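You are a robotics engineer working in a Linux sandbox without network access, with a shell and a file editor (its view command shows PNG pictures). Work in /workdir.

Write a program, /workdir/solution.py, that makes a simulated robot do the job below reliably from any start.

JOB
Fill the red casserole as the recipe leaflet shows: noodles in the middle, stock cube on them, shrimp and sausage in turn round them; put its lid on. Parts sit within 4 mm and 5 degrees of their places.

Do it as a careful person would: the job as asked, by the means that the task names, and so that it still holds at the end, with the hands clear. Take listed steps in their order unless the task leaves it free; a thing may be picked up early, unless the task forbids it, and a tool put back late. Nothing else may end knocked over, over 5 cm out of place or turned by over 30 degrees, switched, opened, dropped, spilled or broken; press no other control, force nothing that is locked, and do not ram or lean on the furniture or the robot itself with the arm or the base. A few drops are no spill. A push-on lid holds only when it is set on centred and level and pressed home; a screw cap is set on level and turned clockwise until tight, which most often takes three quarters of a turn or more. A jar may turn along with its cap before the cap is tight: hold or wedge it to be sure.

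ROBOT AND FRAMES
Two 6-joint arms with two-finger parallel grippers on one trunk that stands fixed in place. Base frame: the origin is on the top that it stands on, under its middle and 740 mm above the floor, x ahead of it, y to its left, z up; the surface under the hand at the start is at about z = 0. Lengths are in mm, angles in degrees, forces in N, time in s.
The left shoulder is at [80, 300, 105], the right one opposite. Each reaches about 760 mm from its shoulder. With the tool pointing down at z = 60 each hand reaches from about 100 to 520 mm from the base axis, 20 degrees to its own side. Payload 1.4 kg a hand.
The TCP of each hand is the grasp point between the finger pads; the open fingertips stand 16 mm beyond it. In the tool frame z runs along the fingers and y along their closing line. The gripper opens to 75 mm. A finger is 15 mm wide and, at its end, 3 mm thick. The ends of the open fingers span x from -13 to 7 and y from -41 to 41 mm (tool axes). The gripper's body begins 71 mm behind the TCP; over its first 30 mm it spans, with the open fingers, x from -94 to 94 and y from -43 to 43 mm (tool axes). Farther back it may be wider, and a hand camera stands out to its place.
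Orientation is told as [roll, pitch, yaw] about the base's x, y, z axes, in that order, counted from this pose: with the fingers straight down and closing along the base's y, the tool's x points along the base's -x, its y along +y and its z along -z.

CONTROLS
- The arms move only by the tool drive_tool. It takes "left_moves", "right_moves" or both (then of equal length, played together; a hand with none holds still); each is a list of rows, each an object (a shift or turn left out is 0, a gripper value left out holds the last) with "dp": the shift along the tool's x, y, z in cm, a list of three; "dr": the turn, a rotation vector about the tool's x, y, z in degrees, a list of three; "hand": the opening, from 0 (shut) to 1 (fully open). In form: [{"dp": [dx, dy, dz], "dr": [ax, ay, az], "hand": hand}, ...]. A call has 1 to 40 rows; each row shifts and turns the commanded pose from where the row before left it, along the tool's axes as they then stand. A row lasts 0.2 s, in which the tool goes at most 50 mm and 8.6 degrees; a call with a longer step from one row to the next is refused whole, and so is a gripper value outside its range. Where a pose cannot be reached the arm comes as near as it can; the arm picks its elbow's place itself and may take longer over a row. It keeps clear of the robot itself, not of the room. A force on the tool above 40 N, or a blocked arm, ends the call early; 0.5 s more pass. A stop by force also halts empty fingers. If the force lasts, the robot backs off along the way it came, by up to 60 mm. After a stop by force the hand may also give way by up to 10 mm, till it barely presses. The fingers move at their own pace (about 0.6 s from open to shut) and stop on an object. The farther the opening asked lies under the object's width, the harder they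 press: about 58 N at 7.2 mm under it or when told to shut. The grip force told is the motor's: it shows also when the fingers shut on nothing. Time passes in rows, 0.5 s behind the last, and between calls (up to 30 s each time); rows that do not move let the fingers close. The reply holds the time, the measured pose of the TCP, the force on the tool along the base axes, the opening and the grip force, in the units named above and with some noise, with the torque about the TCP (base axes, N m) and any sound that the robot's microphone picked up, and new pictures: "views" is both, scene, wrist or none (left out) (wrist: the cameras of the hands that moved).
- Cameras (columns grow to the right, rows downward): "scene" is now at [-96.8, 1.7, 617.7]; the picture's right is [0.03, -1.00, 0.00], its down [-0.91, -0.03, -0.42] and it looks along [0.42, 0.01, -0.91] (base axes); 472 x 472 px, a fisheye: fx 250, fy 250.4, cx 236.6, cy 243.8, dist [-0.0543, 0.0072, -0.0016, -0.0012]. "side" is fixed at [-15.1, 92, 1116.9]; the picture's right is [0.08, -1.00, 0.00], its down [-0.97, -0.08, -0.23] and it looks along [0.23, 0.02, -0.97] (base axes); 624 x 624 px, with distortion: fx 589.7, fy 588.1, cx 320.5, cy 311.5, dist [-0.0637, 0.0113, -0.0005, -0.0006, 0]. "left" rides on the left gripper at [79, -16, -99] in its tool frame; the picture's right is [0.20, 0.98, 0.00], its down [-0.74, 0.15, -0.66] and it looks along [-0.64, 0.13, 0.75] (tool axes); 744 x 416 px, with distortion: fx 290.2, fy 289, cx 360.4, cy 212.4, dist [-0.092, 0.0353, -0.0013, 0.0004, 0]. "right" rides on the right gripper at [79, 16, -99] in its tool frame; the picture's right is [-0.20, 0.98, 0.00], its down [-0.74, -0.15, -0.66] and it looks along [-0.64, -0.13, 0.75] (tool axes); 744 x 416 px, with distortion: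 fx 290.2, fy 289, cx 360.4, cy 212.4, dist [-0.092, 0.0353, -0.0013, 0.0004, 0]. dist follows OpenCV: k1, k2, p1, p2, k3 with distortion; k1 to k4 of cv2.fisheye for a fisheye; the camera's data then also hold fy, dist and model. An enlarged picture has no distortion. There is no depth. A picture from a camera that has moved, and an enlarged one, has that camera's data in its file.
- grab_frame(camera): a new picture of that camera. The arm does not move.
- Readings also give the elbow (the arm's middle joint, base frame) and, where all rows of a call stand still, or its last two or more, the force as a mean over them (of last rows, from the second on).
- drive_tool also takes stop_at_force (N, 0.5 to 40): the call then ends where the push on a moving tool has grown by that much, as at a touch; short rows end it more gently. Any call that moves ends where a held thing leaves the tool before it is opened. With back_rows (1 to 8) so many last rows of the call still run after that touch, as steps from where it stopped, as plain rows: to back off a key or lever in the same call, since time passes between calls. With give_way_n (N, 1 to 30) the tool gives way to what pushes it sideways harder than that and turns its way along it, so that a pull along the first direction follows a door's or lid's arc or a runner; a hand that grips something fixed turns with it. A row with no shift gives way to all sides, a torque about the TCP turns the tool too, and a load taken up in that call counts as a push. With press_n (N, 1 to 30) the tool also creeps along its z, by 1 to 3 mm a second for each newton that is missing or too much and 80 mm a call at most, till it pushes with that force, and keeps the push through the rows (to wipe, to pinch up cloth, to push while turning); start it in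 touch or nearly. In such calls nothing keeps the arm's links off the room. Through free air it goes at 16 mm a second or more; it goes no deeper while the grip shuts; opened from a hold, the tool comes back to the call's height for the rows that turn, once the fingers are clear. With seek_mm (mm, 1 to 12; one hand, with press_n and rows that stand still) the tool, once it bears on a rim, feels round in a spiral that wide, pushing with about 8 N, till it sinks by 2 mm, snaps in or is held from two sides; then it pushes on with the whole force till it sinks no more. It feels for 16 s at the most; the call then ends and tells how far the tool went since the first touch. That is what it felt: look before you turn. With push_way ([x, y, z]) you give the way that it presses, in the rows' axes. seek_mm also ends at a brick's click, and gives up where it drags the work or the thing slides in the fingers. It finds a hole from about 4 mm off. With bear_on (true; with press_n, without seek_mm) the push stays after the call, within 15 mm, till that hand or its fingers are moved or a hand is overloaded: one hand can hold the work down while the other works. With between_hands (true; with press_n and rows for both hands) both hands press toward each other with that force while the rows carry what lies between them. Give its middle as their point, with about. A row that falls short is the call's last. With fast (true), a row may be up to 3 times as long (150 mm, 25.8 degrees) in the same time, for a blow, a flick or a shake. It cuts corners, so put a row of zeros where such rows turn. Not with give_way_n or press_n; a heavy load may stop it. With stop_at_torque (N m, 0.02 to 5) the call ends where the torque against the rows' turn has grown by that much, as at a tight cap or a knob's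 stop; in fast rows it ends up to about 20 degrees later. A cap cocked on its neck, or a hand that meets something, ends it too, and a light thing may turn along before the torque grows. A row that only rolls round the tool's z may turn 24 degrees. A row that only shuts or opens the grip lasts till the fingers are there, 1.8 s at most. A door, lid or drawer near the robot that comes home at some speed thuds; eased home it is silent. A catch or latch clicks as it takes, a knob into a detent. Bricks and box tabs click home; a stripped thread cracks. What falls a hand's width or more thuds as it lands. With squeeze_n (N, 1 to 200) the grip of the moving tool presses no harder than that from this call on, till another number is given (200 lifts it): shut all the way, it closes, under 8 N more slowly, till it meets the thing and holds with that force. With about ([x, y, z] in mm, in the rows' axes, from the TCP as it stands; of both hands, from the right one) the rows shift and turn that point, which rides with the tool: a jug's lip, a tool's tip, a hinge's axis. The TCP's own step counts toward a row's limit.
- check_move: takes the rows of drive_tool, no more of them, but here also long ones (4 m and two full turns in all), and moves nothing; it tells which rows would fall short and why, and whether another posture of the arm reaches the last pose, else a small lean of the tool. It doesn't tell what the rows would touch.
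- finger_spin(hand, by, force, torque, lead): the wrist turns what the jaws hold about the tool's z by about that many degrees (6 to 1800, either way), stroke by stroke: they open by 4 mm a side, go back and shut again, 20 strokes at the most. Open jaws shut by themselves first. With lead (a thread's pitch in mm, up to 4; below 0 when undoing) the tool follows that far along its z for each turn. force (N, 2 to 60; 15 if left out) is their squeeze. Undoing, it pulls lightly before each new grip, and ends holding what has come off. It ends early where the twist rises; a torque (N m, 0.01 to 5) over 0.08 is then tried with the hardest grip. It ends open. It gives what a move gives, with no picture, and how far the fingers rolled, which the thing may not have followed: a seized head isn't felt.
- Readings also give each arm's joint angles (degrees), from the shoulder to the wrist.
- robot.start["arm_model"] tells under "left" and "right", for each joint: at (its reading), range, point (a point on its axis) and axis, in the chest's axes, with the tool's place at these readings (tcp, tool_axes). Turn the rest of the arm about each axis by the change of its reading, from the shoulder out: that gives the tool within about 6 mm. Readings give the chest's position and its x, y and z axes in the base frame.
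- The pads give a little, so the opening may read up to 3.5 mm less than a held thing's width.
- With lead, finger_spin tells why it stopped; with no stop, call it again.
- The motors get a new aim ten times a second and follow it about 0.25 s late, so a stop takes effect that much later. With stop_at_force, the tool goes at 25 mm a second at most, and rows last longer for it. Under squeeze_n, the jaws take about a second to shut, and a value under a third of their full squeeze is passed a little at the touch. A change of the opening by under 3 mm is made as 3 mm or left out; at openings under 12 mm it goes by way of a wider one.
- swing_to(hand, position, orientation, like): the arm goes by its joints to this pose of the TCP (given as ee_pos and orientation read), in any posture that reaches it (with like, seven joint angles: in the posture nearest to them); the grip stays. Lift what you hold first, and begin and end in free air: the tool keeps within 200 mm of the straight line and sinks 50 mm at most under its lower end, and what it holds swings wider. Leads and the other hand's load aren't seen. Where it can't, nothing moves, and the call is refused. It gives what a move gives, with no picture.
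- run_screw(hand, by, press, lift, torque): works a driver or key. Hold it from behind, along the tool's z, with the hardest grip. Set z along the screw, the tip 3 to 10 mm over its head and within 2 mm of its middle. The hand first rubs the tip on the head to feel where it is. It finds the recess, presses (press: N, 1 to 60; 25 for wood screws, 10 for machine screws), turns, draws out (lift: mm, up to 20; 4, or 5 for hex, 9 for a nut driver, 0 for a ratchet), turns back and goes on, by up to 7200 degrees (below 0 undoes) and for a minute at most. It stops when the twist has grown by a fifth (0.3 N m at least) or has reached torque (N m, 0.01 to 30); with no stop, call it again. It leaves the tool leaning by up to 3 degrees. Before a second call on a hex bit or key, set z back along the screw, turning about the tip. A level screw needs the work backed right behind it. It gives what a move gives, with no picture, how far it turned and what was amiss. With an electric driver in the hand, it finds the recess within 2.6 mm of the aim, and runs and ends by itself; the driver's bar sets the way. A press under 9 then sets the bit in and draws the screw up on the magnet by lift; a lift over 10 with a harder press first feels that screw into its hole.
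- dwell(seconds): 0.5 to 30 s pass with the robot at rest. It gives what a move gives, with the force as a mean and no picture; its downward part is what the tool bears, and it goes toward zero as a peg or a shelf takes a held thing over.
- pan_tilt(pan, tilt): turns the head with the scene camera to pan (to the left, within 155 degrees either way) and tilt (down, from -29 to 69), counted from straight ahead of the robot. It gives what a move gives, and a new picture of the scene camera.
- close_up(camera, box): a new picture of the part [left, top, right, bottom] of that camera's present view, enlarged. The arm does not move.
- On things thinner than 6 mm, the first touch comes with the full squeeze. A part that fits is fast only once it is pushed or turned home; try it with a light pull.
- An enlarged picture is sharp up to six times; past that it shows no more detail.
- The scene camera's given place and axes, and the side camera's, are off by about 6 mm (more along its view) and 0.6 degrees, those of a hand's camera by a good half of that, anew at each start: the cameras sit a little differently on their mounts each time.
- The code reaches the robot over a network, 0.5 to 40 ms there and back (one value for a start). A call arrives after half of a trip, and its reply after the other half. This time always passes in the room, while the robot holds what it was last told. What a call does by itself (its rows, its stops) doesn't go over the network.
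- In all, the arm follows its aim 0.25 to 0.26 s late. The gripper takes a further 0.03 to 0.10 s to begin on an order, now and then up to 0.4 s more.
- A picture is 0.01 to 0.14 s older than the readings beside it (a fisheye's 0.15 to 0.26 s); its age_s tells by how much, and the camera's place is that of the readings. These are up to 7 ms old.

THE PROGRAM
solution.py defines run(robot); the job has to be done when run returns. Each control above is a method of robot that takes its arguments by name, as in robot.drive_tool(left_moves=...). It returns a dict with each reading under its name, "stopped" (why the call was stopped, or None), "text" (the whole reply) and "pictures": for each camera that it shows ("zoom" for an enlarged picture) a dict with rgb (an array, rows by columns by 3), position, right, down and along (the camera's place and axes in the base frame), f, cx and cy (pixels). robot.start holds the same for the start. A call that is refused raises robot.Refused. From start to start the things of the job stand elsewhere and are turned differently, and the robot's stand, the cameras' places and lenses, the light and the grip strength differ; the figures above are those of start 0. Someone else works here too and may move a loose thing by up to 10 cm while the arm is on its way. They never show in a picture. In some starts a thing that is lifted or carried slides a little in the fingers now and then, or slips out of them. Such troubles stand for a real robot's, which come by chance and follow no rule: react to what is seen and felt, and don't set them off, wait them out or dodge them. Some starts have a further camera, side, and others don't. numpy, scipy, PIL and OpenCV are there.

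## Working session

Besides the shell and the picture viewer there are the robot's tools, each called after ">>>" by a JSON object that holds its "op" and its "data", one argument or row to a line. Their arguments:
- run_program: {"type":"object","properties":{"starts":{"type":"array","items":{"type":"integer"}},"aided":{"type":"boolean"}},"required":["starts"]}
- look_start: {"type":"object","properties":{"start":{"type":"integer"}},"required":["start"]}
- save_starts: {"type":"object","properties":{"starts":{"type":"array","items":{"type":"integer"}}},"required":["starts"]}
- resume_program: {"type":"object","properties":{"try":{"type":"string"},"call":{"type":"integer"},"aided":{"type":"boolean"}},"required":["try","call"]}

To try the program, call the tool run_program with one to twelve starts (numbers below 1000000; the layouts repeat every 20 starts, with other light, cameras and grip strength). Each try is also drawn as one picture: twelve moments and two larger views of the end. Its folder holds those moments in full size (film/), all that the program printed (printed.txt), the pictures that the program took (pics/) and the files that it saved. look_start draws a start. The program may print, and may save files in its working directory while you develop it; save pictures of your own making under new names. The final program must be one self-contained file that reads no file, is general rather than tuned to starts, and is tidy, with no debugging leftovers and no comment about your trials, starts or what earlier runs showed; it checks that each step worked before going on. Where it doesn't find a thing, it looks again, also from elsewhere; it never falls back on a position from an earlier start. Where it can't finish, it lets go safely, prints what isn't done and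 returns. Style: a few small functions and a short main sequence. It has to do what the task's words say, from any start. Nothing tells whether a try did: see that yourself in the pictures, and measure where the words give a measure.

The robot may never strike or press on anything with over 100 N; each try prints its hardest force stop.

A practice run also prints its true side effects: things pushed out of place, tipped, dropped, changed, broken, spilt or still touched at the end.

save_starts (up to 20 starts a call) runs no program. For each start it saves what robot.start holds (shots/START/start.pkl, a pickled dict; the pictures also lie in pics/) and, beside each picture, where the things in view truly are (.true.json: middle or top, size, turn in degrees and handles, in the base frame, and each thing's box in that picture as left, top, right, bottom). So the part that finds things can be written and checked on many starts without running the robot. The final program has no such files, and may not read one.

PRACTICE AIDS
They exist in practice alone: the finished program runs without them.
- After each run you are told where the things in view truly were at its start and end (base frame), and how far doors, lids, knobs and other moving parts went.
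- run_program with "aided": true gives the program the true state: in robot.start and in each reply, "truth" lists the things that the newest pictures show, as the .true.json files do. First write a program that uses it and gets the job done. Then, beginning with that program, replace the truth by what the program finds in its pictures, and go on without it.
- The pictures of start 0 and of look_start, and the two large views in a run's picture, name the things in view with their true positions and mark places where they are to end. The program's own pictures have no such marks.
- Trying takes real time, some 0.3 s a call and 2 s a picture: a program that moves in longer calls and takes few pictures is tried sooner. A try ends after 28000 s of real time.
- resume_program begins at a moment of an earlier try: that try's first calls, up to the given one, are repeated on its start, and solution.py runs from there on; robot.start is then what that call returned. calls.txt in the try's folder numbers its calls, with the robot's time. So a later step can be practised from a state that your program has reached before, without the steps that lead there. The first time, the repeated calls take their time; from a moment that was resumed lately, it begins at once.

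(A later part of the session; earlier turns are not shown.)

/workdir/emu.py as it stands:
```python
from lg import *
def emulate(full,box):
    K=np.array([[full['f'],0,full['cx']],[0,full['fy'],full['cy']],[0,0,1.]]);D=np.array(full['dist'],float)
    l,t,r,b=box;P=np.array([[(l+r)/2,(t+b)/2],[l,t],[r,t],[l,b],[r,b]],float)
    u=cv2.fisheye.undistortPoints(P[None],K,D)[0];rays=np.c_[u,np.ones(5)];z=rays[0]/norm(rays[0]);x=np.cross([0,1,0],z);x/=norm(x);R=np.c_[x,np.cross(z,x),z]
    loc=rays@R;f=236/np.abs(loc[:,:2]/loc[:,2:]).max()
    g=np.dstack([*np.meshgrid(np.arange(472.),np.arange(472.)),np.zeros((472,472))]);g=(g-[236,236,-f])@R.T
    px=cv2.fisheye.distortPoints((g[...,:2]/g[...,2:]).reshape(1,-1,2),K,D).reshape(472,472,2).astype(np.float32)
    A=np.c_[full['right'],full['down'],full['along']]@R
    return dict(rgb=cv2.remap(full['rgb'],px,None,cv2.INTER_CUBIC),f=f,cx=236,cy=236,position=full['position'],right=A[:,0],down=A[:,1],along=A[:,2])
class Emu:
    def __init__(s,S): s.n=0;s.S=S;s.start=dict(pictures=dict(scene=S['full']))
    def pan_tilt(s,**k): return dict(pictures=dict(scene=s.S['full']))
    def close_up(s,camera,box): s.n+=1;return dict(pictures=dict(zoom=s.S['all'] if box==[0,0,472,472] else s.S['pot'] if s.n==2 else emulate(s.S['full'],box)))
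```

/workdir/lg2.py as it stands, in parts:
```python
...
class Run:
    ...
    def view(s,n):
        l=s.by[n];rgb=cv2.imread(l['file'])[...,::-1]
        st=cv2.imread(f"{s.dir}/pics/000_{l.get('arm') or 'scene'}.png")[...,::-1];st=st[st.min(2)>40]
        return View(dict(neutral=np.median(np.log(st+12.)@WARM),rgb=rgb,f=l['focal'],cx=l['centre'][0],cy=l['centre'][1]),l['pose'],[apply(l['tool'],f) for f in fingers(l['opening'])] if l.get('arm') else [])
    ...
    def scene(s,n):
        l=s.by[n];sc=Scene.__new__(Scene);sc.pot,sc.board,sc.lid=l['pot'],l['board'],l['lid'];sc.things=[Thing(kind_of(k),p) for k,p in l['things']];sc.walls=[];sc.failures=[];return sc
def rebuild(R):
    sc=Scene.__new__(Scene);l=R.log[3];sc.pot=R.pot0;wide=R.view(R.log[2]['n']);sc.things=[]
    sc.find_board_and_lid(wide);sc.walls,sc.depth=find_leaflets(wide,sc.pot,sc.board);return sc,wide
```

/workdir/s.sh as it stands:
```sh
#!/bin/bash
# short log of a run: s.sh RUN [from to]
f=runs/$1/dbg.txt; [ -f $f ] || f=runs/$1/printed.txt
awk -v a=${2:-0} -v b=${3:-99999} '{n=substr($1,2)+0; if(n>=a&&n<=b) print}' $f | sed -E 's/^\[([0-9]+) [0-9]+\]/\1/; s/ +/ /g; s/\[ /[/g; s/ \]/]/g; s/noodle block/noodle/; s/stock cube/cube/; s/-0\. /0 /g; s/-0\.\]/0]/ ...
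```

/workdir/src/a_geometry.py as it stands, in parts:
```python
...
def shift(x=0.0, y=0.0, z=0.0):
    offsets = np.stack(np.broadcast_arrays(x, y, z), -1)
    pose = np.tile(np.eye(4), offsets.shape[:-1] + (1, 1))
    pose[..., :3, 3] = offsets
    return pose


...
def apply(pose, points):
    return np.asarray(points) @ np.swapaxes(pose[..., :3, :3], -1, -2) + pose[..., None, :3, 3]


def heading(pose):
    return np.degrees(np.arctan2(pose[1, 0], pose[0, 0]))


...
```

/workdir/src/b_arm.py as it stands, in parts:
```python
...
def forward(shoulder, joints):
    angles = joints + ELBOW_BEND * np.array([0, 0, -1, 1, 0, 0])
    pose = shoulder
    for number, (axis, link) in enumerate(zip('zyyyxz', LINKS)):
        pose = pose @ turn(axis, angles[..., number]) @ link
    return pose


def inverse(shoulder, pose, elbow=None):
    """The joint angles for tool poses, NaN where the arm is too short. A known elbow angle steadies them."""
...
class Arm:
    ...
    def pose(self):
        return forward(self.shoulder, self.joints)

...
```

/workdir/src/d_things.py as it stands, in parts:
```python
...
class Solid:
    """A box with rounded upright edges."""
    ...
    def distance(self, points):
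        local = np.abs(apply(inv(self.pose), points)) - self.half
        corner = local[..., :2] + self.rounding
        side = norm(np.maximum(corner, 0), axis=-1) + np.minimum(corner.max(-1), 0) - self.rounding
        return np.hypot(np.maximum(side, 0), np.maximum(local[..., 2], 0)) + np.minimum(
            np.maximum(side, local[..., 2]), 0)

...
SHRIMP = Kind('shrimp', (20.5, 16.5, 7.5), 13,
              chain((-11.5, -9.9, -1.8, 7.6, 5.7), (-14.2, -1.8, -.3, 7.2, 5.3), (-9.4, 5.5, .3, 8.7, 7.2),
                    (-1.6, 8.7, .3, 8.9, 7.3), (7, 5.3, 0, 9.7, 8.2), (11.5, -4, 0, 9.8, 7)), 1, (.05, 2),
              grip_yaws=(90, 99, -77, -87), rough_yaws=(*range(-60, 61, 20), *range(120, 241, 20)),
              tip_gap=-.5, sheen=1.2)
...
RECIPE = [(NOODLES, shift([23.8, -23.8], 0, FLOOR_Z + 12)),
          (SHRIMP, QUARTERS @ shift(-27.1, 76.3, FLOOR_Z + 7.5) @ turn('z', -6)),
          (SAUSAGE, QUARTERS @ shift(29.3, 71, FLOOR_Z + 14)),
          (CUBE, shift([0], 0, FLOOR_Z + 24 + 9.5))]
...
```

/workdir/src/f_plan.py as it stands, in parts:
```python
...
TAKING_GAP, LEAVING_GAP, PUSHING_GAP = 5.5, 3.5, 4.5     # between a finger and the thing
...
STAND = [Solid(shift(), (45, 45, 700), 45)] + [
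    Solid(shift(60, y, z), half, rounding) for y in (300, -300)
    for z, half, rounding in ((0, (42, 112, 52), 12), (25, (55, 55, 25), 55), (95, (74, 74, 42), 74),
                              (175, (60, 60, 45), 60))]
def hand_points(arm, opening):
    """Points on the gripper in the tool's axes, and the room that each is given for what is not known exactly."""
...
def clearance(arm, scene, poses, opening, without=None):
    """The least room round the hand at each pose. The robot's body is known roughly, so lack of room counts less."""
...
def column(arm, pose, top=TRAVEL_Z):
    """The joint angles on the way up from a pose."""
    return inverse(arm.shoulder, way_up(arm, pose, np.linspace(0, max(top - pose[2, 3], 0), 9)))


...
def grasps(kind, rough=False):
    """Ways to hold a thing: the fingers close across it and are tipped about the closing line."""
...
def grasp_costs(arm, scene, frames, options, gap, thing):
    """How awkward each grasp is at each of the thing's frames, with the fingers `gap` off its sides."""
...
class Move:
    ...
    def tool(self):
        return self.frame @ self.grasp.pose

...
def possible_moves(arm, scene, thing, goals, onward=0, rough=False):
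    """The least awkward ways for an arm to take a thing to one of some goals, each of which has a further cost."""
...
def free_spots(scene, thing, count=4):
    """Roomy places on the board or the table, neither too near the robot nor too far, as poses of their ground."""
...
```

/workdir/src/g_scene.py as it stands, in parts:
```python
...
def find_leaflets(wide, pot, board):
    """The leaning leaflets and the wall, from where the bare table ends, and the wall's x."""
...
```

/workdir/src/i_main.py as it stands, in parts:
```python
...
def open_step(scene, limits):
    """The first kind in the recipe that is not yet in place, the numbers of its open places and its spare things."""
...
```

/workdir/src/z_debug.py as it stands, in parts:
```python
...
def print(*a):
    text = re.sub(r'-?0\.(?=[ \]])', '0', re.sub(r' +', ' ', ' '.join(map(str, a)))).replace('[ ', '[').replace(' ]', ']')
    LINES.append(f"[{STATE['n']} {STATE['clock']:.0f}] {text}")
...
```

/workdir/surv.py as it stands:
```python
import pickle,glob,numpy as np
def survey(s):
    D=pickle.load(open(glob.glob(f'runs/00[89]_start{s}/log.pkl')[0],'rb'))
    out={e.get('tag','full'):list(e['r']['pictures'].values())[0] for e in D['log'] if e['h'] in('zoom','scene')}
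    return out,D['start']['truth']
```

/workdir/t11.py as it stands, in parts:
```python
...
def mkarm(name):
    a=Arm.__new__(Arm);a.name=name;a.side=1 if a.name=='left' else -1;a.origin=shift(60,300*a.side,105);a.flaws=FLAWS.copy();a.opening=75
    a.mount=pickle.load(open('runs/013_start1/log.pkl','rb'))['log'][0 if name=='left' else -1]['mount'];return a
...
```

View /workdir/v/a.png

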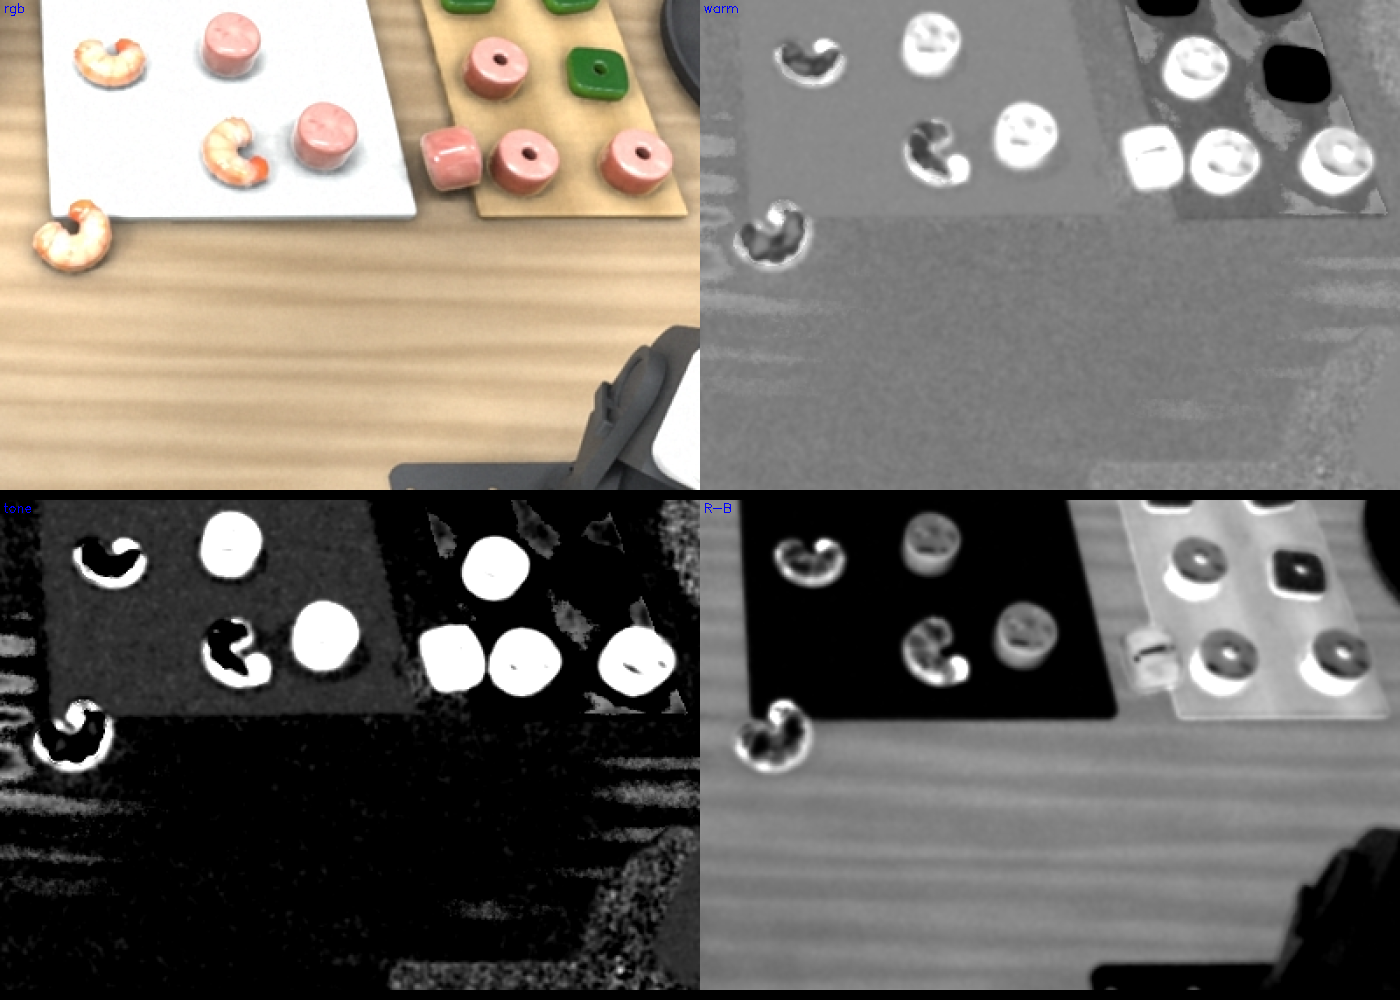

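```bash
cd /workdir; W=150 ./s.sh 029_start52 | grep -v -E "ring|insp| size| held" | head -130
```

```text
27 cal left 10 [0.1 0.3] [[-0.7, 3.8, -1.4, 0.2, -1.0, 0.0], [-3.8, -0.5, 0.3, 0.1, -0.3, 0.0], [0.2, 0.6, -1.1, -0.3, 1.7, 1.6]]
50 cal right 10 [0.2 0.5] [[14.0, -3.4, 1.4, -0.1, -0.9, -0.0], [-0.1, 0.5, 8.7, 0.0, 0.0, 0.1], [-0.7, 1.1, 0.1, 2.4, -1.5, 4.1]]
58 
59 move noodle [408 -6 21] left 6 -> [358 219 17] 0.0
67 meas noo tilt 0.0 q 0.71 <-0.7 -0.1 1.7 -0 t0>
67 hover [-0.7 0.6 -1.3 0 0 0.1] cost 5 tool 12.0
72 grip 43.2 of 46.0 left [0.3 -0.9 3.4 0.6 0.3 -0.4] <-0.7 -0.1 1.7 -0 t0> <-0.7 -0.1 1.7 -0 t0>
83 down [-0.2 0.5 0.3 -0.3 0.3 0] error [0 0 0] <0.4 1.2 1.0 0 t0> <0.4 1.2 0.0 0 t0>
93 no0.42
94 move noodle [500 16 21] left 11 -> [359 160 17] 0.0
104 meas noo tilt 0.0 q 0.72 <0.4 0.0 1.8 -0 t0>
104 hover [0 1 -1.2 0 0 0] cost 11 tool 20.0
111 grip 43.6 of 46.0 left [-2.5 1.4 -1.9 -0.4 -0.3 -0.1] <0.4 0.0 1.8 -0 t0> <2.4 0.0 2.8 -0 t1>
125 down [0.7 1.2 1.2 -0.4 0.1 0] error [0 0 0] <1.4 0.7 0.0 -1 t0> <0.4 0.7 0.0 -1 t0>
136 no0.33 no2.91
136 push left [23 0] 11.6 8.46 4.0 <0.8 -11.2 0.2 -0 t0>
152 pushed <1.8 0.8 0.2 -2 t0>
163 no0.35 no0.68
163 push left [23 32] 2.2 0.23 5.0 <0.6 -0.6 0.5 -2 t0>
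177 pushed <0.7 1.4 0.5 0 t0>
188 no0.38 no0.71
188 push left [-23 -18] 1.3 0.08 5.0 <0.4 1.2 0.9 -1 t0>
205 pushed <0.4 0.2 0.9 -1 t0>
216 no0.29 no0.53
217 move shrimp [328 21 17] left 31 -> [330 271 12] 0.0
224 meas shr tilt 0.0 q 0.88 <0.9 1.0 -0.7 2 t0>
224 hover [-0.9 0.5 -0.2 0 0 -1.2] cost 29 tool 0.0
229 grip 39.3 of 41.3 left [0.3 0.1 -0.7 -0.1 0.1 0.2] <0.9 1.0 -0.7 2 t0> <-0.1 2.0 -0.7 3 t0>
245 down [0.3 1.7 1 0.8 0.4 -0.1] error [0 0 0] <0.4 2.2 -0.5 2 t1> <0.4 2.2 -0.5 2 t0>
257 no0.24 no0.49 sh0.42
258 move shrimp [271 20 17] left 31 -> [282 167 12] 0.0
266 meas shr tilt 0.0 q 0.88 <-1.0 0.1 -0.7 1 t0>
266 hover [0.3 1.2 -0.2 0 0 -1.3] cost 29 tool 0.0
270 grip 38.3 of 41.3 left [0.9 -0.4 -0.7 0.2 0.7 -0.5] <-1.0 0.1 -0.7 1 t0> <-1.0 0.1 -0.7 1 t0>
282 down [-0.3 -0.6 1 0.1 -0.1 0] error [0 0 0] <0.8 0.4 0.5 2 t0> <0.8 0.4 -0.5 2 t0>
295 no0.26 no0.48 sh0.42 sh0.25
296 move shrimp [348 -51 17] left 49 -> [386 119 12] 0.0
305 meas shr tilt 0.0 q 0.79 <0.9 0.7 0.9 -0 t0>
305 hover [1.1 -0.5 -1.8 0 0 0.3] cost 47 tool 41.0
312 grip 39.0 of 41.8 left [-0.8 -0.4 -0.5 0.1 -0.1 -0.2] <0.9 0.7 0.9 -0 t0> <0.9 0.7 0.9 -0 t0>
323 down [1 0.3 -0.1 0.2 -0.7 -0.3] error [0 0 0] <-2.4 -1.2 0.5 0 t0> <-2.4 -1.2 -0.5 0 t0>
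337 no0.27 no0.47 sh0.39 sh0.34 sh0.81
338 move shrimp [383 118 13] left 81 -> [386 119 12] 0.0
347 meas shr tilt 0.0 q 0.88 <-0.6 -1.6 0.3 -1 t0>
347 hover [-0.3 -0.4 -0.8 0 0 -0.2] cost 60 tool 41.0
356 grip 39.3 of 41.8 left [-1.7 -0.4 -0.4 0.3 -0.1 -0.4] <-0.6 -1.6 0.3 -1 t0> <-1.6 -1.6 0.3 0 t0>
367 down [0.8 0.2 -0.2 -0.2 -0.7 -0.2] error [0.9 2.1 1.4] <-0.4 -0.2 0.5 1 t1> <-0.4 -0.2 -0.5 1 t0>
381 no0.28 no0.48 sh0.45 sh0.34 sh0.30
382 move shrimp [266 -43 17] right 76 -> [195 -20 8] 0.0
389 meas shr tilt 0.0 q 0.89 <1.6 1.3 -1.0 1 t0>
389 hover [-0.6 -0.4 -0.1 0 0 -0.2] cost 74 tool 0.0
394 grip 38.4 of 42.7 left [-1.1 -1.6 0.4 -0.6 -0.2 -0.6] <1.6 1.3 -1.0 1 t0> <2.6 1.3 -1.0 2 t0>
404 down [0 0.3 1.1 -0.4 -0.4 -0.1] error [0 0 0] <2.1 2.1 -0.5 2 t1> <2.1 2.1 -0.5 2 t0>
410 no0.28 no0.48 sh0.45 sh0.34 sh0.30
412 move shrimp [198 -19 8] right 78 -> [195 -20 8] 0.0
420 meas shr tilt 0.0 q 0.83 <1.0 0.3 -1.2 1 t0>
420 hover [-0.3 -0.4 0.5 0 0 0.1] cost 76 tool 0.0
425 grip 38.4 of 42.7 left [0.3 0.8 0.2 0.5 0 0.2] <1.0 0.3 -1.2 1 t0> <4.1 2.2 -1.2 -2 t1>
440 down [-0.1 0.7 1.1 -0.5 -0.3 0] error [0 0 0] <4.0 0.1 0.5 -2 t0> <4.0 0.1 -0.5 -2 t0>
446 no0.28 no0.48 sh0.45 sh0.34 sh0.30
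448 move shrimp [200 -20 8] right 78 -> [195 -20 8] 0.0
457 meas shr tilt 0.0 q 0.84 <1.4 0.1 -1.5 1 t0>
457 hover [0.3 -0.1 0.8 0 0 -0.6] cost 76 tool 0.0
463 grip 38.7 of 42.7 left [0.9 0.7 0.4 0.4 0.1 0.3] <1.4 0.1 -1.5 1 t0> <4.4 2.0 -1.5 -2 t0>
480 no0.24 no0.48 sh0.44 sh0.27 sh0.39
482 move shrimp [193 -10 8] left 78 -> [195 -20 8] 0.0
493 meas shr tilt 0.0 q 0.8 <1.1 1.2 -0.7 1 t0>
493 hover [1 -0.4 0 0 0 0.7] cost 77 tool 0.0
502 grip 38.4 of 42.7 left [0.1 -0.2 -0.5 -0.5 0.2 0] <1.1 1.2 -0.7 1 t0> <1.1 0.2 -0.7 1 t1>
514 down [-0.4 -0.6 0.4 0 0.6 -0.1] error [0 0 0] <1.0 1.1 0.5 1 t1> <1.0 1.1 -0.5 1 t0>
520 no0.24 no0.48 sh0.44 sh0.27 sh0.39
522 move shrimp [197 -19 8] right 78 -> [195 -20 8] 0.0
530 meas shr tilt 0.0 q 0.81 <1.3 -0.4 -1.1 0 t0>
530 hover [-0.8 -0.4 0.5 0 0 0.4] cost 77 tool 0.0
534 grip 38.6 of 42.7 left [1.3 1.7 0 -0.1 0.5 -0.4] <1.3 -0.4 -1.1 0 t0> <4.3 1.6 -0.1 -2 t1>
544 down [-0.4 -0.8 0.6 -0.2 -0.3 0] error [0 0 0] <3.1 2.1 0.5 -2 t1> <3.1 2.1 -0.5 -2 t0>
550 no0.24 no0.48 sh0.44 sh0.27 sh0.39
552 move shrimp [199 -18 8] right 78 -> [195 -20 8] 0.0
561 meas shr tilt 0.0 q 0.82 <1.2 0.6 -1.7 0 t0>
561 hover [0.4 0.3 1 0 0 -1.2] cost 76 tool 0.0
567 grip 38.9 of 42.7 left [0.5 -0.4 0.3 0.7 1.3 0.5] <1.2 0.6 -1.7 0 t0> <2.2 1.5 -1.7 -1 t0>
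580 down [-0.1 -0.5 1.1 0.1 -0.2 -0.1] error [0 0 0] <2.1 2.1 -0.5 -1 t0> <2.1 2.1 -0.5 -1 t0>
586 no0.24 no0.48 sh0.44 sh0.27 sh0.39
588 move shrimp [197 -19 8] left 78 -> [195 -20 8] 0.0
600 meas shr tilt 0.0 q 0.83 <1.4 0.6 -0.4 -0 t0>
600 hover [1.3 -1 -0.3 0 0 0.6] cost 76 tool 0.0
608 grip 38.0 of 42.7 left [-0.2 -0.8 -0.8 -0.1 0.1 0.1] <1.4 0.6 -0.4 -0 t0> <0.4 0.6 -0.4 1 t1>
618 down [0.5 0.5 0 -0.1 0.2 0] error [0 0 0] <1.0 0.1 0.5 1 t1> <1.0 0.1 -0.5 -0 t0>
624 no0.24 no0.48 sh0.44 sh0.27 sh0.39
626 move shrimp [197 -20 8] right 78 -> [195 -20 8] 0.0
636 meas shr tilt 0.0 q 0.82 <0.6 -0.0 -1.6 0 t0>
636 hover [0.5 0 0.9 0 0 0.5] cost 76 tool 0.0
640 grip 39.0 of 42.7 left [0.3 2.5 0.7 0 0 -0.4] <0.6 -0.0 -1.6 0 t0> <4.7 2.9 -1.6 -3 t0>
649 down [-0.1 -0.1 1.3 0 -0.2 -0.1] error [0 0 0] <3.0 1.1 -0.5 -3 t0> <2.0 0.1 -0.5 -2 t0>
655 no0.24 no0.48 sh0.44 sh0.27 sh0.39
657 move shrimp [199 -20 8] right 78 -> [195 -20 8] 0.0
666 meas shr tilt 0.0 q 0.85 <0.9 -0.3 -1.4 1 t0>
666 hover [-0.3 0 0.7 0 0 -0.7] cost 76 tool 0.0
670 grip 39.0 of 42.7 left [1.2 2.7 0.2 -0.1 0.4 0.1] <0.9 -0.3 -1.4 1 t0> <4.9 2.7 -1.4 -3 t0>
680 down [-0.5 -0.1 0.6 0 0 0.1] error [0 0 0] <4.1 2.1 -0.5 -3 t1> <3.1 2.1 -0.5 -3 t0>
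686 no0.24 no0.48 sh0.44 sh0.27 sh0.39
688 move shrimp [200 -18 8] right 78 -> [195 -20 8] 0.0
697 meas shr tilt 0.0 q 0.84 <1.3 0.6 -1.1 1 t0>
697 hover [0.7 -0.7 0.4 0 0 0.2] cost 76 tool 0.0
701 grip 39.0 of 42.7 left [0.5 2.7 -0.1 -0.1 0.2 0] <1.3 0.6 -1.1 1 t0> <4.3 2.6 -1.1 -2 t0>
713 down [0.3 -0.5 0.7 0 -0.5 -0.1] error [0 0 0] <3.1 2.1 0.5 -2 t1> <3.1 2.1 -0.5 -2 t0>
719 no0.24 no0.48 sh0.44 sh0.27 sh0.39
721 move shrimp [199 -19 8] right 78 -> [195 -20 8] 0.0
729 meas shr tilt 0.0 q 0.84 <1.7 -0.4 -1.0 1 t0>
729 hover [-0.2 -0.7 0.3 0 0 -0.1] cost 76 tool 0.0
734 grip 39.4 of 42.7 left [0.1 -0.1 0.1 0.3 0 -0.1] <1.7 -0.4 -1.0 1 t0> <3.7 1.5 -1.0 -2 t0>
745 down [0 0.1 0.8 0.1 -0.4 0.1] error [0 0 0] <4.0 1.1 0.5 -2 t0> <3.0 0.1 -0.5 -1 t0>
751 no0.24 no0.48 sh0.44 sh0.27 sh0.39
753 move shrimp [199 -20 8] left 78 -> [195 -20 8] 0.0
765 meas shr tilt 0.0 q 0.83 <0.9 -0.8 -0.4 1 t0>
765 hover [0.4 -1.5 -0.3 0 0 0.9] cost 76 tool 0.0
771 grip 38.6 of 42.7 left [-0.5 -2.2 -0.5 -0.2 0.2 -0.2] <0.9 -0.8 -0.4 1 t0> <0.9 -1.8 -0.4 2 t0>
786 down [1 -0.2 0.9 -0.2 0.1 0.1] error [0 0 0] <1.0 0.1 0.5 2 t2> <1.0 0.1 -0.5 2 t0>
792 no0.24 no0.48 sh0.44 sh0.27 sh0.39
794 move shrimp [197 -21 8] right 78 -> [195 -20 8] 0.0
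802 meas shr tilt 0.0 q 0.82 <0.9 0.2 -1.3 1 t0>
802 hover [0 -0.3 0.5 0 0 1] cost 76 tool 0.0
807 grip 38.2 of 42.7 left [1.4 -0.3 -0.1 0.2 0.4 -0.2] <0.9 0.2 -1.3 1 t0> <2.9 1.2 -1.3 -1 t1>
817 down [-0.3 0.1 0.5 -0.1 -0.4 0] error [0 0 0] <2.1 2.1 0.5 -1 t1> <2.1 2.1 -0.5 -1 t0>
823 no0.24 no0.48 sh0.44 sh0.27 sh0.39
825 move shrimp [198 -19 8] left 78 -> [195 -20 8] 0.0
837 meas shr tilt 0.0 q 0.83 <1.1 -0.2 -0.5 0 t0>
837 hover [-0.1 -1.5 -0.3 0 0 0.6] cost 76 tool 0.0
845 grip 38.0 of 42.7 left [1 -0.5 -0.8 -0.3 0.5 -0.2] <1.1 -0.2 -0.5 0 t0> <1.1 -0.2 -0.5 -1 t0>
855 down [-0.6 0 0.2 -0.3 0.6 0] error [0 0 0] <2.0 1.1 0.5 -0 t1> <2.0 1.1 -0.5 -0 t0>
```

```bash
cd /workdir; cat t11.py | head -50; cat t65.py | head -40; grep -n "412\|41[0-3]" runs/029_start52/calls.txt | head -8 | cut -c1-300
```

```text
# offline planning on the surveyed scenes
from emu import *
from surv import survey
class Fake:
    def __init__(s,S): s.S=S;s.start=dict(pictures=dict(scene=S['full']));s.seq=['all','pot','all','near','far']
    def pan_tilt(s,**k): return dict(pictures=dict(scene=s.S['full']))
    def close_up(s,**k): return dict(pictures=dict(zoom=s.S[s.seq.pop(0)]))
Arm.allowed=lambda *a:True
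def mkarm(name):
    a=Arm.__new__(Arm);a.name=name;a.side=1 if a.name=='left' else -1;a.origin=shift(60,300*a.side,105);a.flaws=FLAWS.copy();a.opening=75
    a.mount=pickle.load(open('runs/013_start1/log.pkl','rb'))['log'][0 if name=='left' else -1]['mount'];return a
if __name__=='__main__':
  arms=[mkarm(n) for n in('left','right')]
  for s in map(int,sys.argv[1:]):
    S,T=survey(s);sc=Scene(Emu(S));F=Fake(S);F.seq=['near','far'];sc.robot=F;sc.things=sc.scan(0,[]);out=[];t0=time.time()
    for t in sc.things:   # true postures
        m=min(T,key=lambda x:norm(x['centre'][:2]-t.middle[:2]))
        if t.kind.upright and m['tilt']<50: t.kind=t.kind.upright;t.pose=shift(*t.middle[:2],m['centre'][2])@turn('z',m['yaw'])
    limits={(k,n):.6 for k,p in RECIPE for n in range(len(p))}
    for i in range(22):
        step=open_step(sc,limits)
        if not step: break
        kind,numbers,spare=step;places=sc.pot@dict(RECIPE)[kind][numbers];real=places
        if kind is NOODLES and len(numbers)==1: places=shift(*(places[:,:3,3]-sc.pot[:3,3]).T*[[.5],[.5],[0]])@places
        try: m=choose_move(arms,arms,sc,spare,np.vstack(places[:,None]@alike(kind)))
        except Trouble as e: out.append(f'FAIL {[x.middle.round() for x in spare]}');break
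        ins=sc.inside(m.goal[:3,3]);out.append(f"{kind.name[:2]}{m.arm.name[0].upper()}{m.cost:.0f}"+('' if ins else f'>{slant(m.goal):.0f}'))
        m.thing.pose=m.goal
        if kind is NOODLES and ins and len(numbers)==1: m.thing.pose=real[0]
        if slant(m.goal)>40: m.thing.kind=kind;p=m.goal[:3,3];m.thing.pose=shift(*p[:2],sc.ground(p,kind)+kind.half[2])
    k=Thing(KNOB,sc.lid@shift(z=KNOB_Z))
    try: m=choose_move(arms,arms,sc,[k],sc.pot@shift(z=SEAT_Z+KNOB_Z)@alike(KNOB));out.append(f'lid{m.arm.name[0]}{m.cost:.0f}')
    except Trouble: out.append('LIDFAIL')
    print(s,' '.join(out),'t%.0f'%(time.time()-t0),flush=True)
from lg2 import *
from t11 import mkarm
R=Run(sys.argv[1])
for n in map(int,sys.argv[2:]):
    l=R.by[n];sc=R.scene(n);arm=mkarm(l['arm']);arm.flaws=l['flaws'];arm.mount=l['mount']
    k=kind_of(l['load'][0]);hold=l['load'][1]
    goals=np.vstack((sc.pot@dict(RECIPE)[k])[:,None]@alike(k));now=l['tool']@hold
    goal=min(goals,key=lambda g:norm((g-now)[:2,3])+difference(g,now)[1])
    tool=goal@inv(hold);print(n,'goal',(inv(sc.pot)@goal)[:3,3],'tilt',slant(tool@DOWN).round(),'joints',inverse(arm.shoulder,tool),'hold',untwist(hold@DOWN))
    hand,m=hand_points(arm,l['opening']);P=apply(tool,hand)
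    for nm,d in [('pot',casserole_distance(sc.pot,P))]+[(t.kind.name,t.solid.distance(P)) for t in sc.things]:
        if (d-m).min()<4: print('   ',nm,[(hand[i].round().tolist(),apply(inv(sc.pot),P[i])[0].round().tolist(),round(d[i],1)) for i in (d-m).argsort()[:3]])
296:296 413.2 s check_move
410:410 573.4 s close_up
411:411 577.1 s check_move
412:412 577.1 s check_move
413:413 578.0 s drive_tool
1023:1023 1410.8 s drive_tool
1024:1024 1413.3 s drive_tool
1410:1410 1924.3 s drive_tool
```

```bash
cd /workdir; cat > t73.py <<'E'
from lg2 import *
from t11 import mkarm
def arms_of(R,n):
    arms=[]
    for name in('left','right'):
        a=mkarm(name);l=[l for l in R.log if l['arm']==name and l['n']<=n][-1]
        if l['n']<52: l=[l for l in R.log if l['arm']==name][-1]
        a.flaws=l['flaws'];a.mount=l['mount'];arms.append(a)
    return arms
def full_scene(R,n):
    sc=R.scene(n);l=[l for l in R.log if 'find_board_and_lid' in l['by']][0];i=R.log.index(l)
    sc.walls,sc.depth=find_leaflets(R.view(R.log[i+1]['n']),R.pot0,R.log[i+1]['board'])
    un=R.log[i+1]['board'][1,3]-500,R.log[i+1]['lid'][1,3]+350
    sc.walls+=[Solid(shift(500,y),(370,200,h)) for y,h in zip(un,(170,100))];return sc
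if __name__=='__main__':
    R=Run('029_start52');n=[l['n'] for l in R.log if l['n']>412][0];sc=full_scene(R,n);arms=arms_of(R,n)
    print(sc.pot[:3,3],heading(sc.pot),[(w.pose[:3,3],w.half) for w in sc.walls])
    limits={(k,n):.62 for k,p in RECIPE for n in range(len(p))}
    kind,numbers,spare=open_step(sc,limits);places=sc.pot@dict(RECIPE)[kind][numbers];print(places[:,:3,3],spare[0].middle)
    for a in arms:
        print(a.name,a.flaws[:3])
        o=grasps(SHRIMP);c=grasp_costs(a,sc,places,o,LEAVING_GAP,spare[0]);print(c.reshape(4,-1))
        c=grasp_costs(a,sc,spare[0].pose[None],o,TAKING_GAP,spare[0]);print(c.reshape(4,-1))
        ms=possible_moves(a,sc,spare[0],places);print([round(m.cost) for m in ms[:5]])
        P=places[0]@np.array([g.pose for g in o]);print(a.spare(inverse(a.shoulder,P)).reshape(4,-1))
        print(np.array([clearance(a,sc,p[None],g.width+7,spare[0])[0] for p,g in zip(P,o)]).reshape(4,-1))
E
python3 t73.py
```

```text
[358.2 195.2   0. ] -89.31840811157137 [(array([679.9, 448. , 108. ]), (60, np.float64(452.0), 153)), (array([ 679.9, -544. ,  108. ]), (60, np.float64(356.0), 153)), (array([810.,   0.,   0.]), (50, 900, 400)), (array([ 500., -540.,    0.]), (370, 200, 170)), (array([500., 802.,   0.]), (370, 200, 100))]
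[[434.2 223.2  12.5]] [198.1 -19.    7.6]
left [[-0.7  3.8 -1.4  0.2 -1.   0. ]
 [-3.8 -0.5  0.3  0.1 -0.3  0. ]
 [ 0.2  0.6 -1.1 -0.3  1.7  1.6]]
[[  inf   inf   inf   inf   inf   inf   inf   inf  80.2  90.2]
 [  inf   inf   inf   inf   inf 210.1   inf 162.   27.6 195.9]
 [  inf   inf   inf   inf   inf   inf   inf   inf   inf   inf]
 [  inf   inf   inf   inf   inf   inf   inf   inf   inf   inf]]
[[ 9.6  9.7 10.1  9.9  inf 10.1  inf 10.4 10.7 11. ]
 [ 9.6  9.7 10.   9.9 12.4 10.1  inf 10.4 10.7 11. ]
 [ inf  inf  inf  inf  inf  inf  inf  inf  inf  inf]
 [ inf  inf  inf  inf  inf  inf  inf  inf  inf  inf]]
[46, 97, 109, 179, 216]
[[ 21.8  39.    3.   50.5 -12.   50.5 -99.   43.3  35.3  28.7]
 [ 21.9  38.6   3.8  49.7 -10.4  51.2 -99.   44.3  36.5  30.1]
 [-42.1 -44.7 -40.1 -46.7 -39.2 -48.7 -38.7 -50.2 -52.1 -99. ]
 [-53.4 -54.8 -52.3 -55.7 -51.8 -56.8 -51.6 -57.6 -58.5 -99. ]]
[[ -8.1  -5.2  -4.8  -4.7  -7.2  -4.5  -9.7  -3.9  -1.6  -1.9]
 [ -8.1  -4.5  -5.1  -4.5  -7.2  -4.2  -9.7  -3.5   1.1  -4. ]
 [  2.4  -3.2  -0.4  -4.3  -3.9  -4.6  -7.6  -3.7 -13.3 -21.6]
 [ -3.1  -4.   -1.6  -3.6  -2.6  -4.6  -4.8  -5.1 -16.7 -25.1]]
right [[14.  -3.4  1.4 -0.1 -0.9 -0. ]
 [-0.1  0.5  8.7  0.   0.   0.1]
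 [-0.7  1.1  0.1  2.4 -1.5  4.1]]
[[inf inf inf inf inf inf inf inf inf inf]
 [inf inf inf inf inf inf inf inf inf inf]
 [inf inf inf inf inf inf inf inf inf inf]
 [inf inf inf inf inf inf inf inf inf inf]]
[[ 9.6  9.8  9.7 10.1 15.7 11.1 24.7 13.5  inf  inf]
 [ 9.6  9.7  9.7  9.9  9.9 10.2 19.4 10.6 11.8 15.5]
 [ 9.6  9.8  9.7 10.   9.9 10.7 10.1 12.1  inf  inf]
 [ 9.6  9.7  9.7  9.9  9.9 10.2 10.1 10.4  inf  inf]]
[]
[[-99. -99. -99. -99. -99. -99. -99. -99. -99. -99.]
 [-99. -99. -99. -99. -99. -99. -99. -99. -99. -99.]
 [-99. -99. -99. -99. -99. -99. -99. -99. -99. -99.]
 [-99. -99. -99. -99. -99. -99. -99. -99. -99. -99.]]
[[ -9.7  -9.7  -9.7  -9.7  -9.7  -9.7  -9.7  -9.7  -9.7  -9.7]
 [ -9.7  -9.7  -9.7  -9.7  -9.7  -9.7  -9.7  -9.7  -9.7  -9.7]
 [ -9.7  -9.7  -9.7  -9.7  -9.7  -9.7  -9.7  -9.7 -16.3 -24.8]
 [ -9.7  -9.7  -9.7  -9.7  -9.7  -9.7  -9.7  -9.7 -16.5 -25. ]]
```

```bash
cd /workdir; cat > t74.py <<'E'
from t73 import *
R=Run('029_start52')
for n0 in (381,412):
    n=[l['n'] for l in R.log if l['n']>n0][0];sc=full_scene(R,n);arms=arms_of(R,n)
    limits={(k,n):.62 for k,p in RECIPE for n in range(len(p))}
    kind,numbers,spare=open_step(sc,limits);places=sc.pot@dict(RECIPE)[kind][numbers];a=arms[0]
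    print(spare[0].middle,heading(spare[0].pose),'place',heading(places[0]))
    for m in possible_moves(a,sc,spare[0],places)[:2]:
        print(round(m.cost),m.tool.round(2));P=column(a,m.tool);print(P)
        hand,_=hand_points(a,m.opening)
        for j in P[::4]:
            T=forward(a.shoulder,j);print(T[:3,3],'wrist',apply(T,[[-44,0,-166]]),[round(s.distance(apply(T,hand)).min()) for s in STAND])
    print(free_spots(sc,spare[0])[:,:3,3])
E
python3 t74.py; sed -n 378,384p runs/029_start52/calls.txt
```

```text
[266.1 -43.2  16.9] 9.180256478287868 place -95.31840811157137
[[285. -20.   9.]
 [345. -20.   9.]
 [195. -20.   0.]
 [195.  40.   0.]]
[198.1 -19.    7.6] -124.94199104601141 place -95.31840811157137
46 [[ -0.7   0.4   0.6 193.1]
 [  0.3   0.9  -0.3 -16. ]
 [ -0.7   0.   -0.8  16.2]
 [  0.    0.    0.    1. ]]
[[-76.9   5.1 130.   16.5 -29.8 -43.5]
 [-76.9   3.5 128.2  19.9 -29.8 -43.4]
 [-76.8   2.1 126.3  23.3 -29.8 -43.4]
 [-76.8   0.8 124.2  26.6 -29.7 -43.3]
 [-76.7  -0.2 122.   29.8 -29.7 -43.3]
 [-76.7  -1.1 119.6  33.  -29.7 -43.3]
 [-76.6  -1.8 117.1  36.2 -29.7 -43.2]
 [-76.6  -2.3 114.5  39.3 -29.7 -43.2]
 [-76.6  -2.7 111.7  42.4 -29.6 -43.1]]
[193.1 -16.   16.2] wrist [[125.   17.1 170.4]] [7, 146, 203, 184, 196, 152, 213, 191, 206]
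[193.  -16.   70.6] wrist [[125.   17.1 224.8]] [7, 151, 207, 184, 196, 163, 222, 191, 205]
[193. -16. 125.] wrist [[125.   17.1 279.1]] [7, 171, 223, 185, 198, 179, 236, 197, 205]
97 [[ -0.6   0.6   0.5 193.2]
 [  0.4   0.8  -0.4 -15.5]
 [ -0.7   0.   -0.8  16.2]
 [  0.    0.    0.    1. ]]
[[-75.2   2.5 133.7  10.6 -24.3 -33.2]
 [-75.2   0.8 131.8  14.1 -24.3 -33.1]
 [-75.1  -0.7 129.9  17.5 -24.3 -33.1]
 [-75.1  -2.  127.8  20.9 -24.2 -33.1]
 [-75.   -3.1 125.6  24.3 -24.2 -33. ]
 [-75.   -4.  123.2  27.5 -24.2 -33. ]
 [-74.9  -4.8 120.7  30.8 -24.2 -32.9]
 [-74.9  -5.3 118.1  33.9 -24.1 -32.9]
 [-74.9  -5.7 115.3  37.1 -24.1 -32.8]]
[193.2 -15.5  16.2] wrist [[131.1  27.8 170.4]] [25, 125, 182, 163, 187, 155, 215, 187, 201]
[193.1 -15.5  70.6] wrist [[131.1  27.8 224.8]] [25, 130, 186, 163, 179, 169, 228, 191, 201]
[193.1 -15.5 125. ] wrist [[131.1  27.8 279.1]] [25, 153, 204, 164, 177, 178, 236, 202, 201]
[[285. -20.   9.]
 [345. -20.   9.]
 [195. -20.   0.]
 [195.  40.   0.]]
378 525.2 s close_up
379 525.3 s close_up
380 525.7 s close_up
381 526.1 s close_up
382 529.6 s check_move
383 533.5 s drive_tool
384 533.5 s close_up
```

```bash
cd /workdir; for s in 41 44 45 47 48 50 54 57 58 59; do echo "== $s"; W=200 ./s.sh 029_start$s | grep -E "again|STOP|LACK|SLID|While|lid \(|done|filled" ; W=200 ./s.sh 029_start$s | grep -E "^[0-9]+ no" | tail -1; done
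```

```text
== 41
27 Looking again: the left arm could not be calibrated
202 Looking again: the right arm has no free way
234 Looking again: the right arm has no free way
267 Looking again: the right arm has no free way
299 Looking again: the right arm has no free way
480 Looking again: the fingers missed the shrimp
521 STOP None ["row 1 (row 1: the arm would meet the robot's body; short by 4.0 mm and 1.0 degrees)"] [-58.7 -8.8 138.7 54.5 -1.2 21.1] [-58 -10.3 138.1 53 0.1 22.5]
782 LACK [-0.8 0.8 -8.9 0.1] 0.6
782 Looking again: the right hand does not get down
1053 STOP None [" row 1 (row 1: the arm can't take that pose from this posture; short by 0.0 mm and 3.0 degrees)"] [69.4 32.1 75.9 67.8 10.7 68.5] [69.9 34.3 75.5 69.4 11.9 68.2]
1161 lid (array([0.4, -0.2, 0]), np.float64(0.676945136963424))
1161 The casserole is filled and its lid is on.
1121 no0.66 no0.50 sh0.37 sh0.58 sh0.49 sh0.50 sa0.13 sa0.63 sa0.50 sa0.71 st0.18
== 44
377 Looking again: the fingers missed the shrimp
551 Looking again: the fingers missed the shrimp
752 Looking again: the sausage is not where it was
991 STOP stopped in row 4 (left hand): the held thing left the tool; the commanded pose is now the measured one [] [-45.8 19.4 80.9 78.1 -13.2 -30.5] [-43.9 19.3 98.8 59.7 -11.7 -28.4]
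992 Looking again: the left arm was stopped: stopped in row 4 (left hand): the held thing left the tool; the commanded pose is now the measured one
1262 lid (array([-0.7, 0.5, 0.1]), np.float64(0.7882289738934114))
1262 The casserole is filled and its lid is on.
1223 no0.37 no0.82 sh0.60 sh0.40 sh0.23 sh0.51 sa0.39 sa0.61 sa0.19 sa0.64 st0.19
== 45
902 LACK [1 -1.4 8.6 0.1] -2.1
902 Looking again: the left hand does not get down
1124 lid (array([-1.5, -0.6, 0.1]), np.float64(0.8061579292735338))
1124 The casserole is filled and its lid is on.
1081 no0.32 no0.68 sh0.40 sh0.31 sh0.33 sh0.37 sa0.47 sa0.42 sa0.60 sa0.33 st0.35
== 47
278 STOP None ["row 1 (row 1: the arm can't take that pose from this posture; short by 0.0 mm and 3.0 degrees)"] [-25.8 22.2 108.7 29.6 35.4 55.6] [-25.3 20.7 108.1 28.1 36.4 54.6]
391 Looking again: the fingers missed the shrimp
416 Looking again: the shrimp is out of reach
675 STOP stopped in row 7 (left hand): the held thing left the tool; the commanded pose is now the measured one [] [-28.1 24.6 75.7 77.4 34.3 70] [-29 22 89.5 64.2 35.2 68.7]
676 Looking again: the left arm was stopped: stopped in row 7 (left hand): the held thing left the tool; the commanded pose is now the measured one
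1061 STOP stopped in row 10 (left hand): the held thing left the tool; the commanded pose is now the measured one [] [18.9 6.4 89 66.3 0.8 7.4] [18.6 5.7 90.5 64.5 1.6 6.5]
1062 Looking again: the left arm was stopped: stopped in row 10 (left hand): the held thing left the tool; the commanded pose is now the measured one
1105 lid (array([-0.8, -0.2, 0.1]), np.float64(0.7745654731160885))
1105 The casserole is filled and its lid is on.
1042 no0.19 no0.34 sh0.61 sh0.51 sh0.45 sh0.30 sa0.39 sa0.62 sa0.28 sa0.54 st0.25
== 48
279 STOP stopped in row 24 (left hand): the force on the tool passed its limit at 40 N (the readings are from after the stop); the commanded pose is now the measured one [] [-32.8 62 25.7 73.3 29.7 -7
280 Looking again: the left arm was stopped: stopped in row 24 (left hand): the force on the tool passed its limit at 40 N (the readings are from after the stop); the commanded pose is now the measure
329 LACK [-11.3 -4 -10.4 0] 1.1
329 Looking again: the right hand does not get down
518 STOP None [" row 1 (row 1: the arm can't take that pose from this posture; short by 11.0 mm and 2.0 degrees)"] [64.2 47.4 57.1 37.3 -8.4 -5.7] [63 56.6 17.9 63.8 -8.6 -8.5]
519 Looking again: the right arm was stopped: it fell short
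913 lid (array([0.2, -0.5, 0.1]), np.float64(0.8074019896286972))
913 The casserole is filled and its lid is on.
877 no0.42 no0.42 sh0.30 sh0.49 sh0.46 sa0.42 sa0.39 sh0.65 sa0.41 sa0.49 st0.45
== 50
80 LACK [-1.2 0.9 -4 -0.2] 1.4
225 LACK [0.3 1 -3.1 0.1] 1.8
299 LACK [0.7 0.6 -3.1 -0.1] 1.1
555 LACK [0.1 1.7 -2.8 -0.2] 2.2
738 lid (array([-1.3, 2.5, 0.1]), np.float64(0.7925747039647021))
776 lid (array([-1.5, 1.4, 0.1]), np.float64(0.7571859597706333))
776 The casserole is filled and its lid is on.
697 no0.47 no0.41 sh0.63 sh0.53 sh0.20 sh0.18 sa0.25 sa0.36 sa0.38 sa0.22 st0.26
== 54
102 Looking again: the noodle is not where it was
441 Looking again: the shrimp sits too badly in the fingers
892 lid (array([0.2, -0.9, 0.1]), np.float64(0.783140958045908))
892 The casserole is filled and its lid is on.
850 no0.62 no0.78 sh0.44 sh0.38 sh0.24 sh0.13 sa0.36 sa0.16 sa0.65 sa0.47 st0.56
== 57
88 LACK [-0.4 0.1 -3.8 0.1] 2.2
276 LACK [2.4 -1.6 -3.7 0.1] 1.5
566 Looking again: the right arm cannot reach
666 Looking again: the fingers have no room beside the sausage
868 lid (array([-0.2, 0.6, 0.1]), np.float64(0.7842954702659891))
868 The casserole is filled and its lid is on.
829 no0.49 no0.63 sh0.32 sh0.35 sh0.48 sh0.30 sa0.43 sa0.57 sa0.58 sa0.42 st0.31
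== 58
86 STOP None [" row 1 (row 1: the arm can't take that pose from this posture; short by 0.0 mm and 3.0 degrees)"] [44.6 40.5 68 62.6 8.7 41.4] [45.1 42.4 67.4 64 10.2 40.6]
665 LACK [-1 0.4 3 0] -1.9
682 STOP None [" row 1 (row 1: the arm can't take that pose from this posture; short by 0.0 mm and 3.0 degrees)"] [49.1 44.9 64.4 55.3 40.1 51.2] [49.5 46.6 64.5 56.6 41.3 51.6]
810 STOP None [" row 1 (row 1: the arm can't take that pose from this posture; short by 0.0 mm and 3.0 degrees)"] [48.6 42.6 68.6 39 -14.7 -27] [48.4 44.5 67.7 40.6 -13.6 -26.3]
1155 lid (array([0.4, -1 , 0.1]), np.float64(0.7471229377051538))
1155 The casserole is filled and its lid is on.
1116 no0.40 no0.46 sh0.25 sh0.36 sh0.43 sh0.42 sa0.65 sa0.46 sa0.66 sa0.65 st0.19
== 59
97 STOP stopped in row 16 (right hand): the force on the tool passed its limit at 40 N (the readings are from after the stop); the commanded pose is now the measured one [] [1.5 51.7 41.3 76.2 -29.7 6
98 Looking again: the right arm was stopped: stopped in row 16 (right hand): the force on the tool passed its limit at 40 N (the readings are from after the stop); the commanded pose is now the measur
146 LACK [-0.9 -1.3 -5 -0.1] 1.5
224 LACK [2.8 0.8 1.8 -0.1] 1.5
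452 STOP None ['row 10 (row 10: joint 4 at its end (1 is at the shoulder); short by 5.0 mm and 0.0 degrees)'] [-77.8 37.8 45.9 85.4 -0.3 -7.4] [-78.8 43.9 40.2 84.3 2 -8.8]
504 STOP stopped in row 13 (right hand): the held thing left the tool; the commanded pose is now the measured one [] [60.9 51.8 44.7 81.4 -2.1 -43.2] [60.6 53.5 41.9 84.7 -1 -42.6]
505 Looking again: the right arm was stopped: stopped in row 13 (right hand): the held thing left the tool; the commanded pose is now the measured one
1092 lid (array([-0.3, 1.3, 0.1]), np.float64(0.810654069497905))
1092 The casserole is filled and its lid is on.
1037 no0.23 no0.47 sh0.43 sh0.41 sh0.22 sh0.48 sa0.59 sa0.22 sa0.28 sa0.23 st0.37
```

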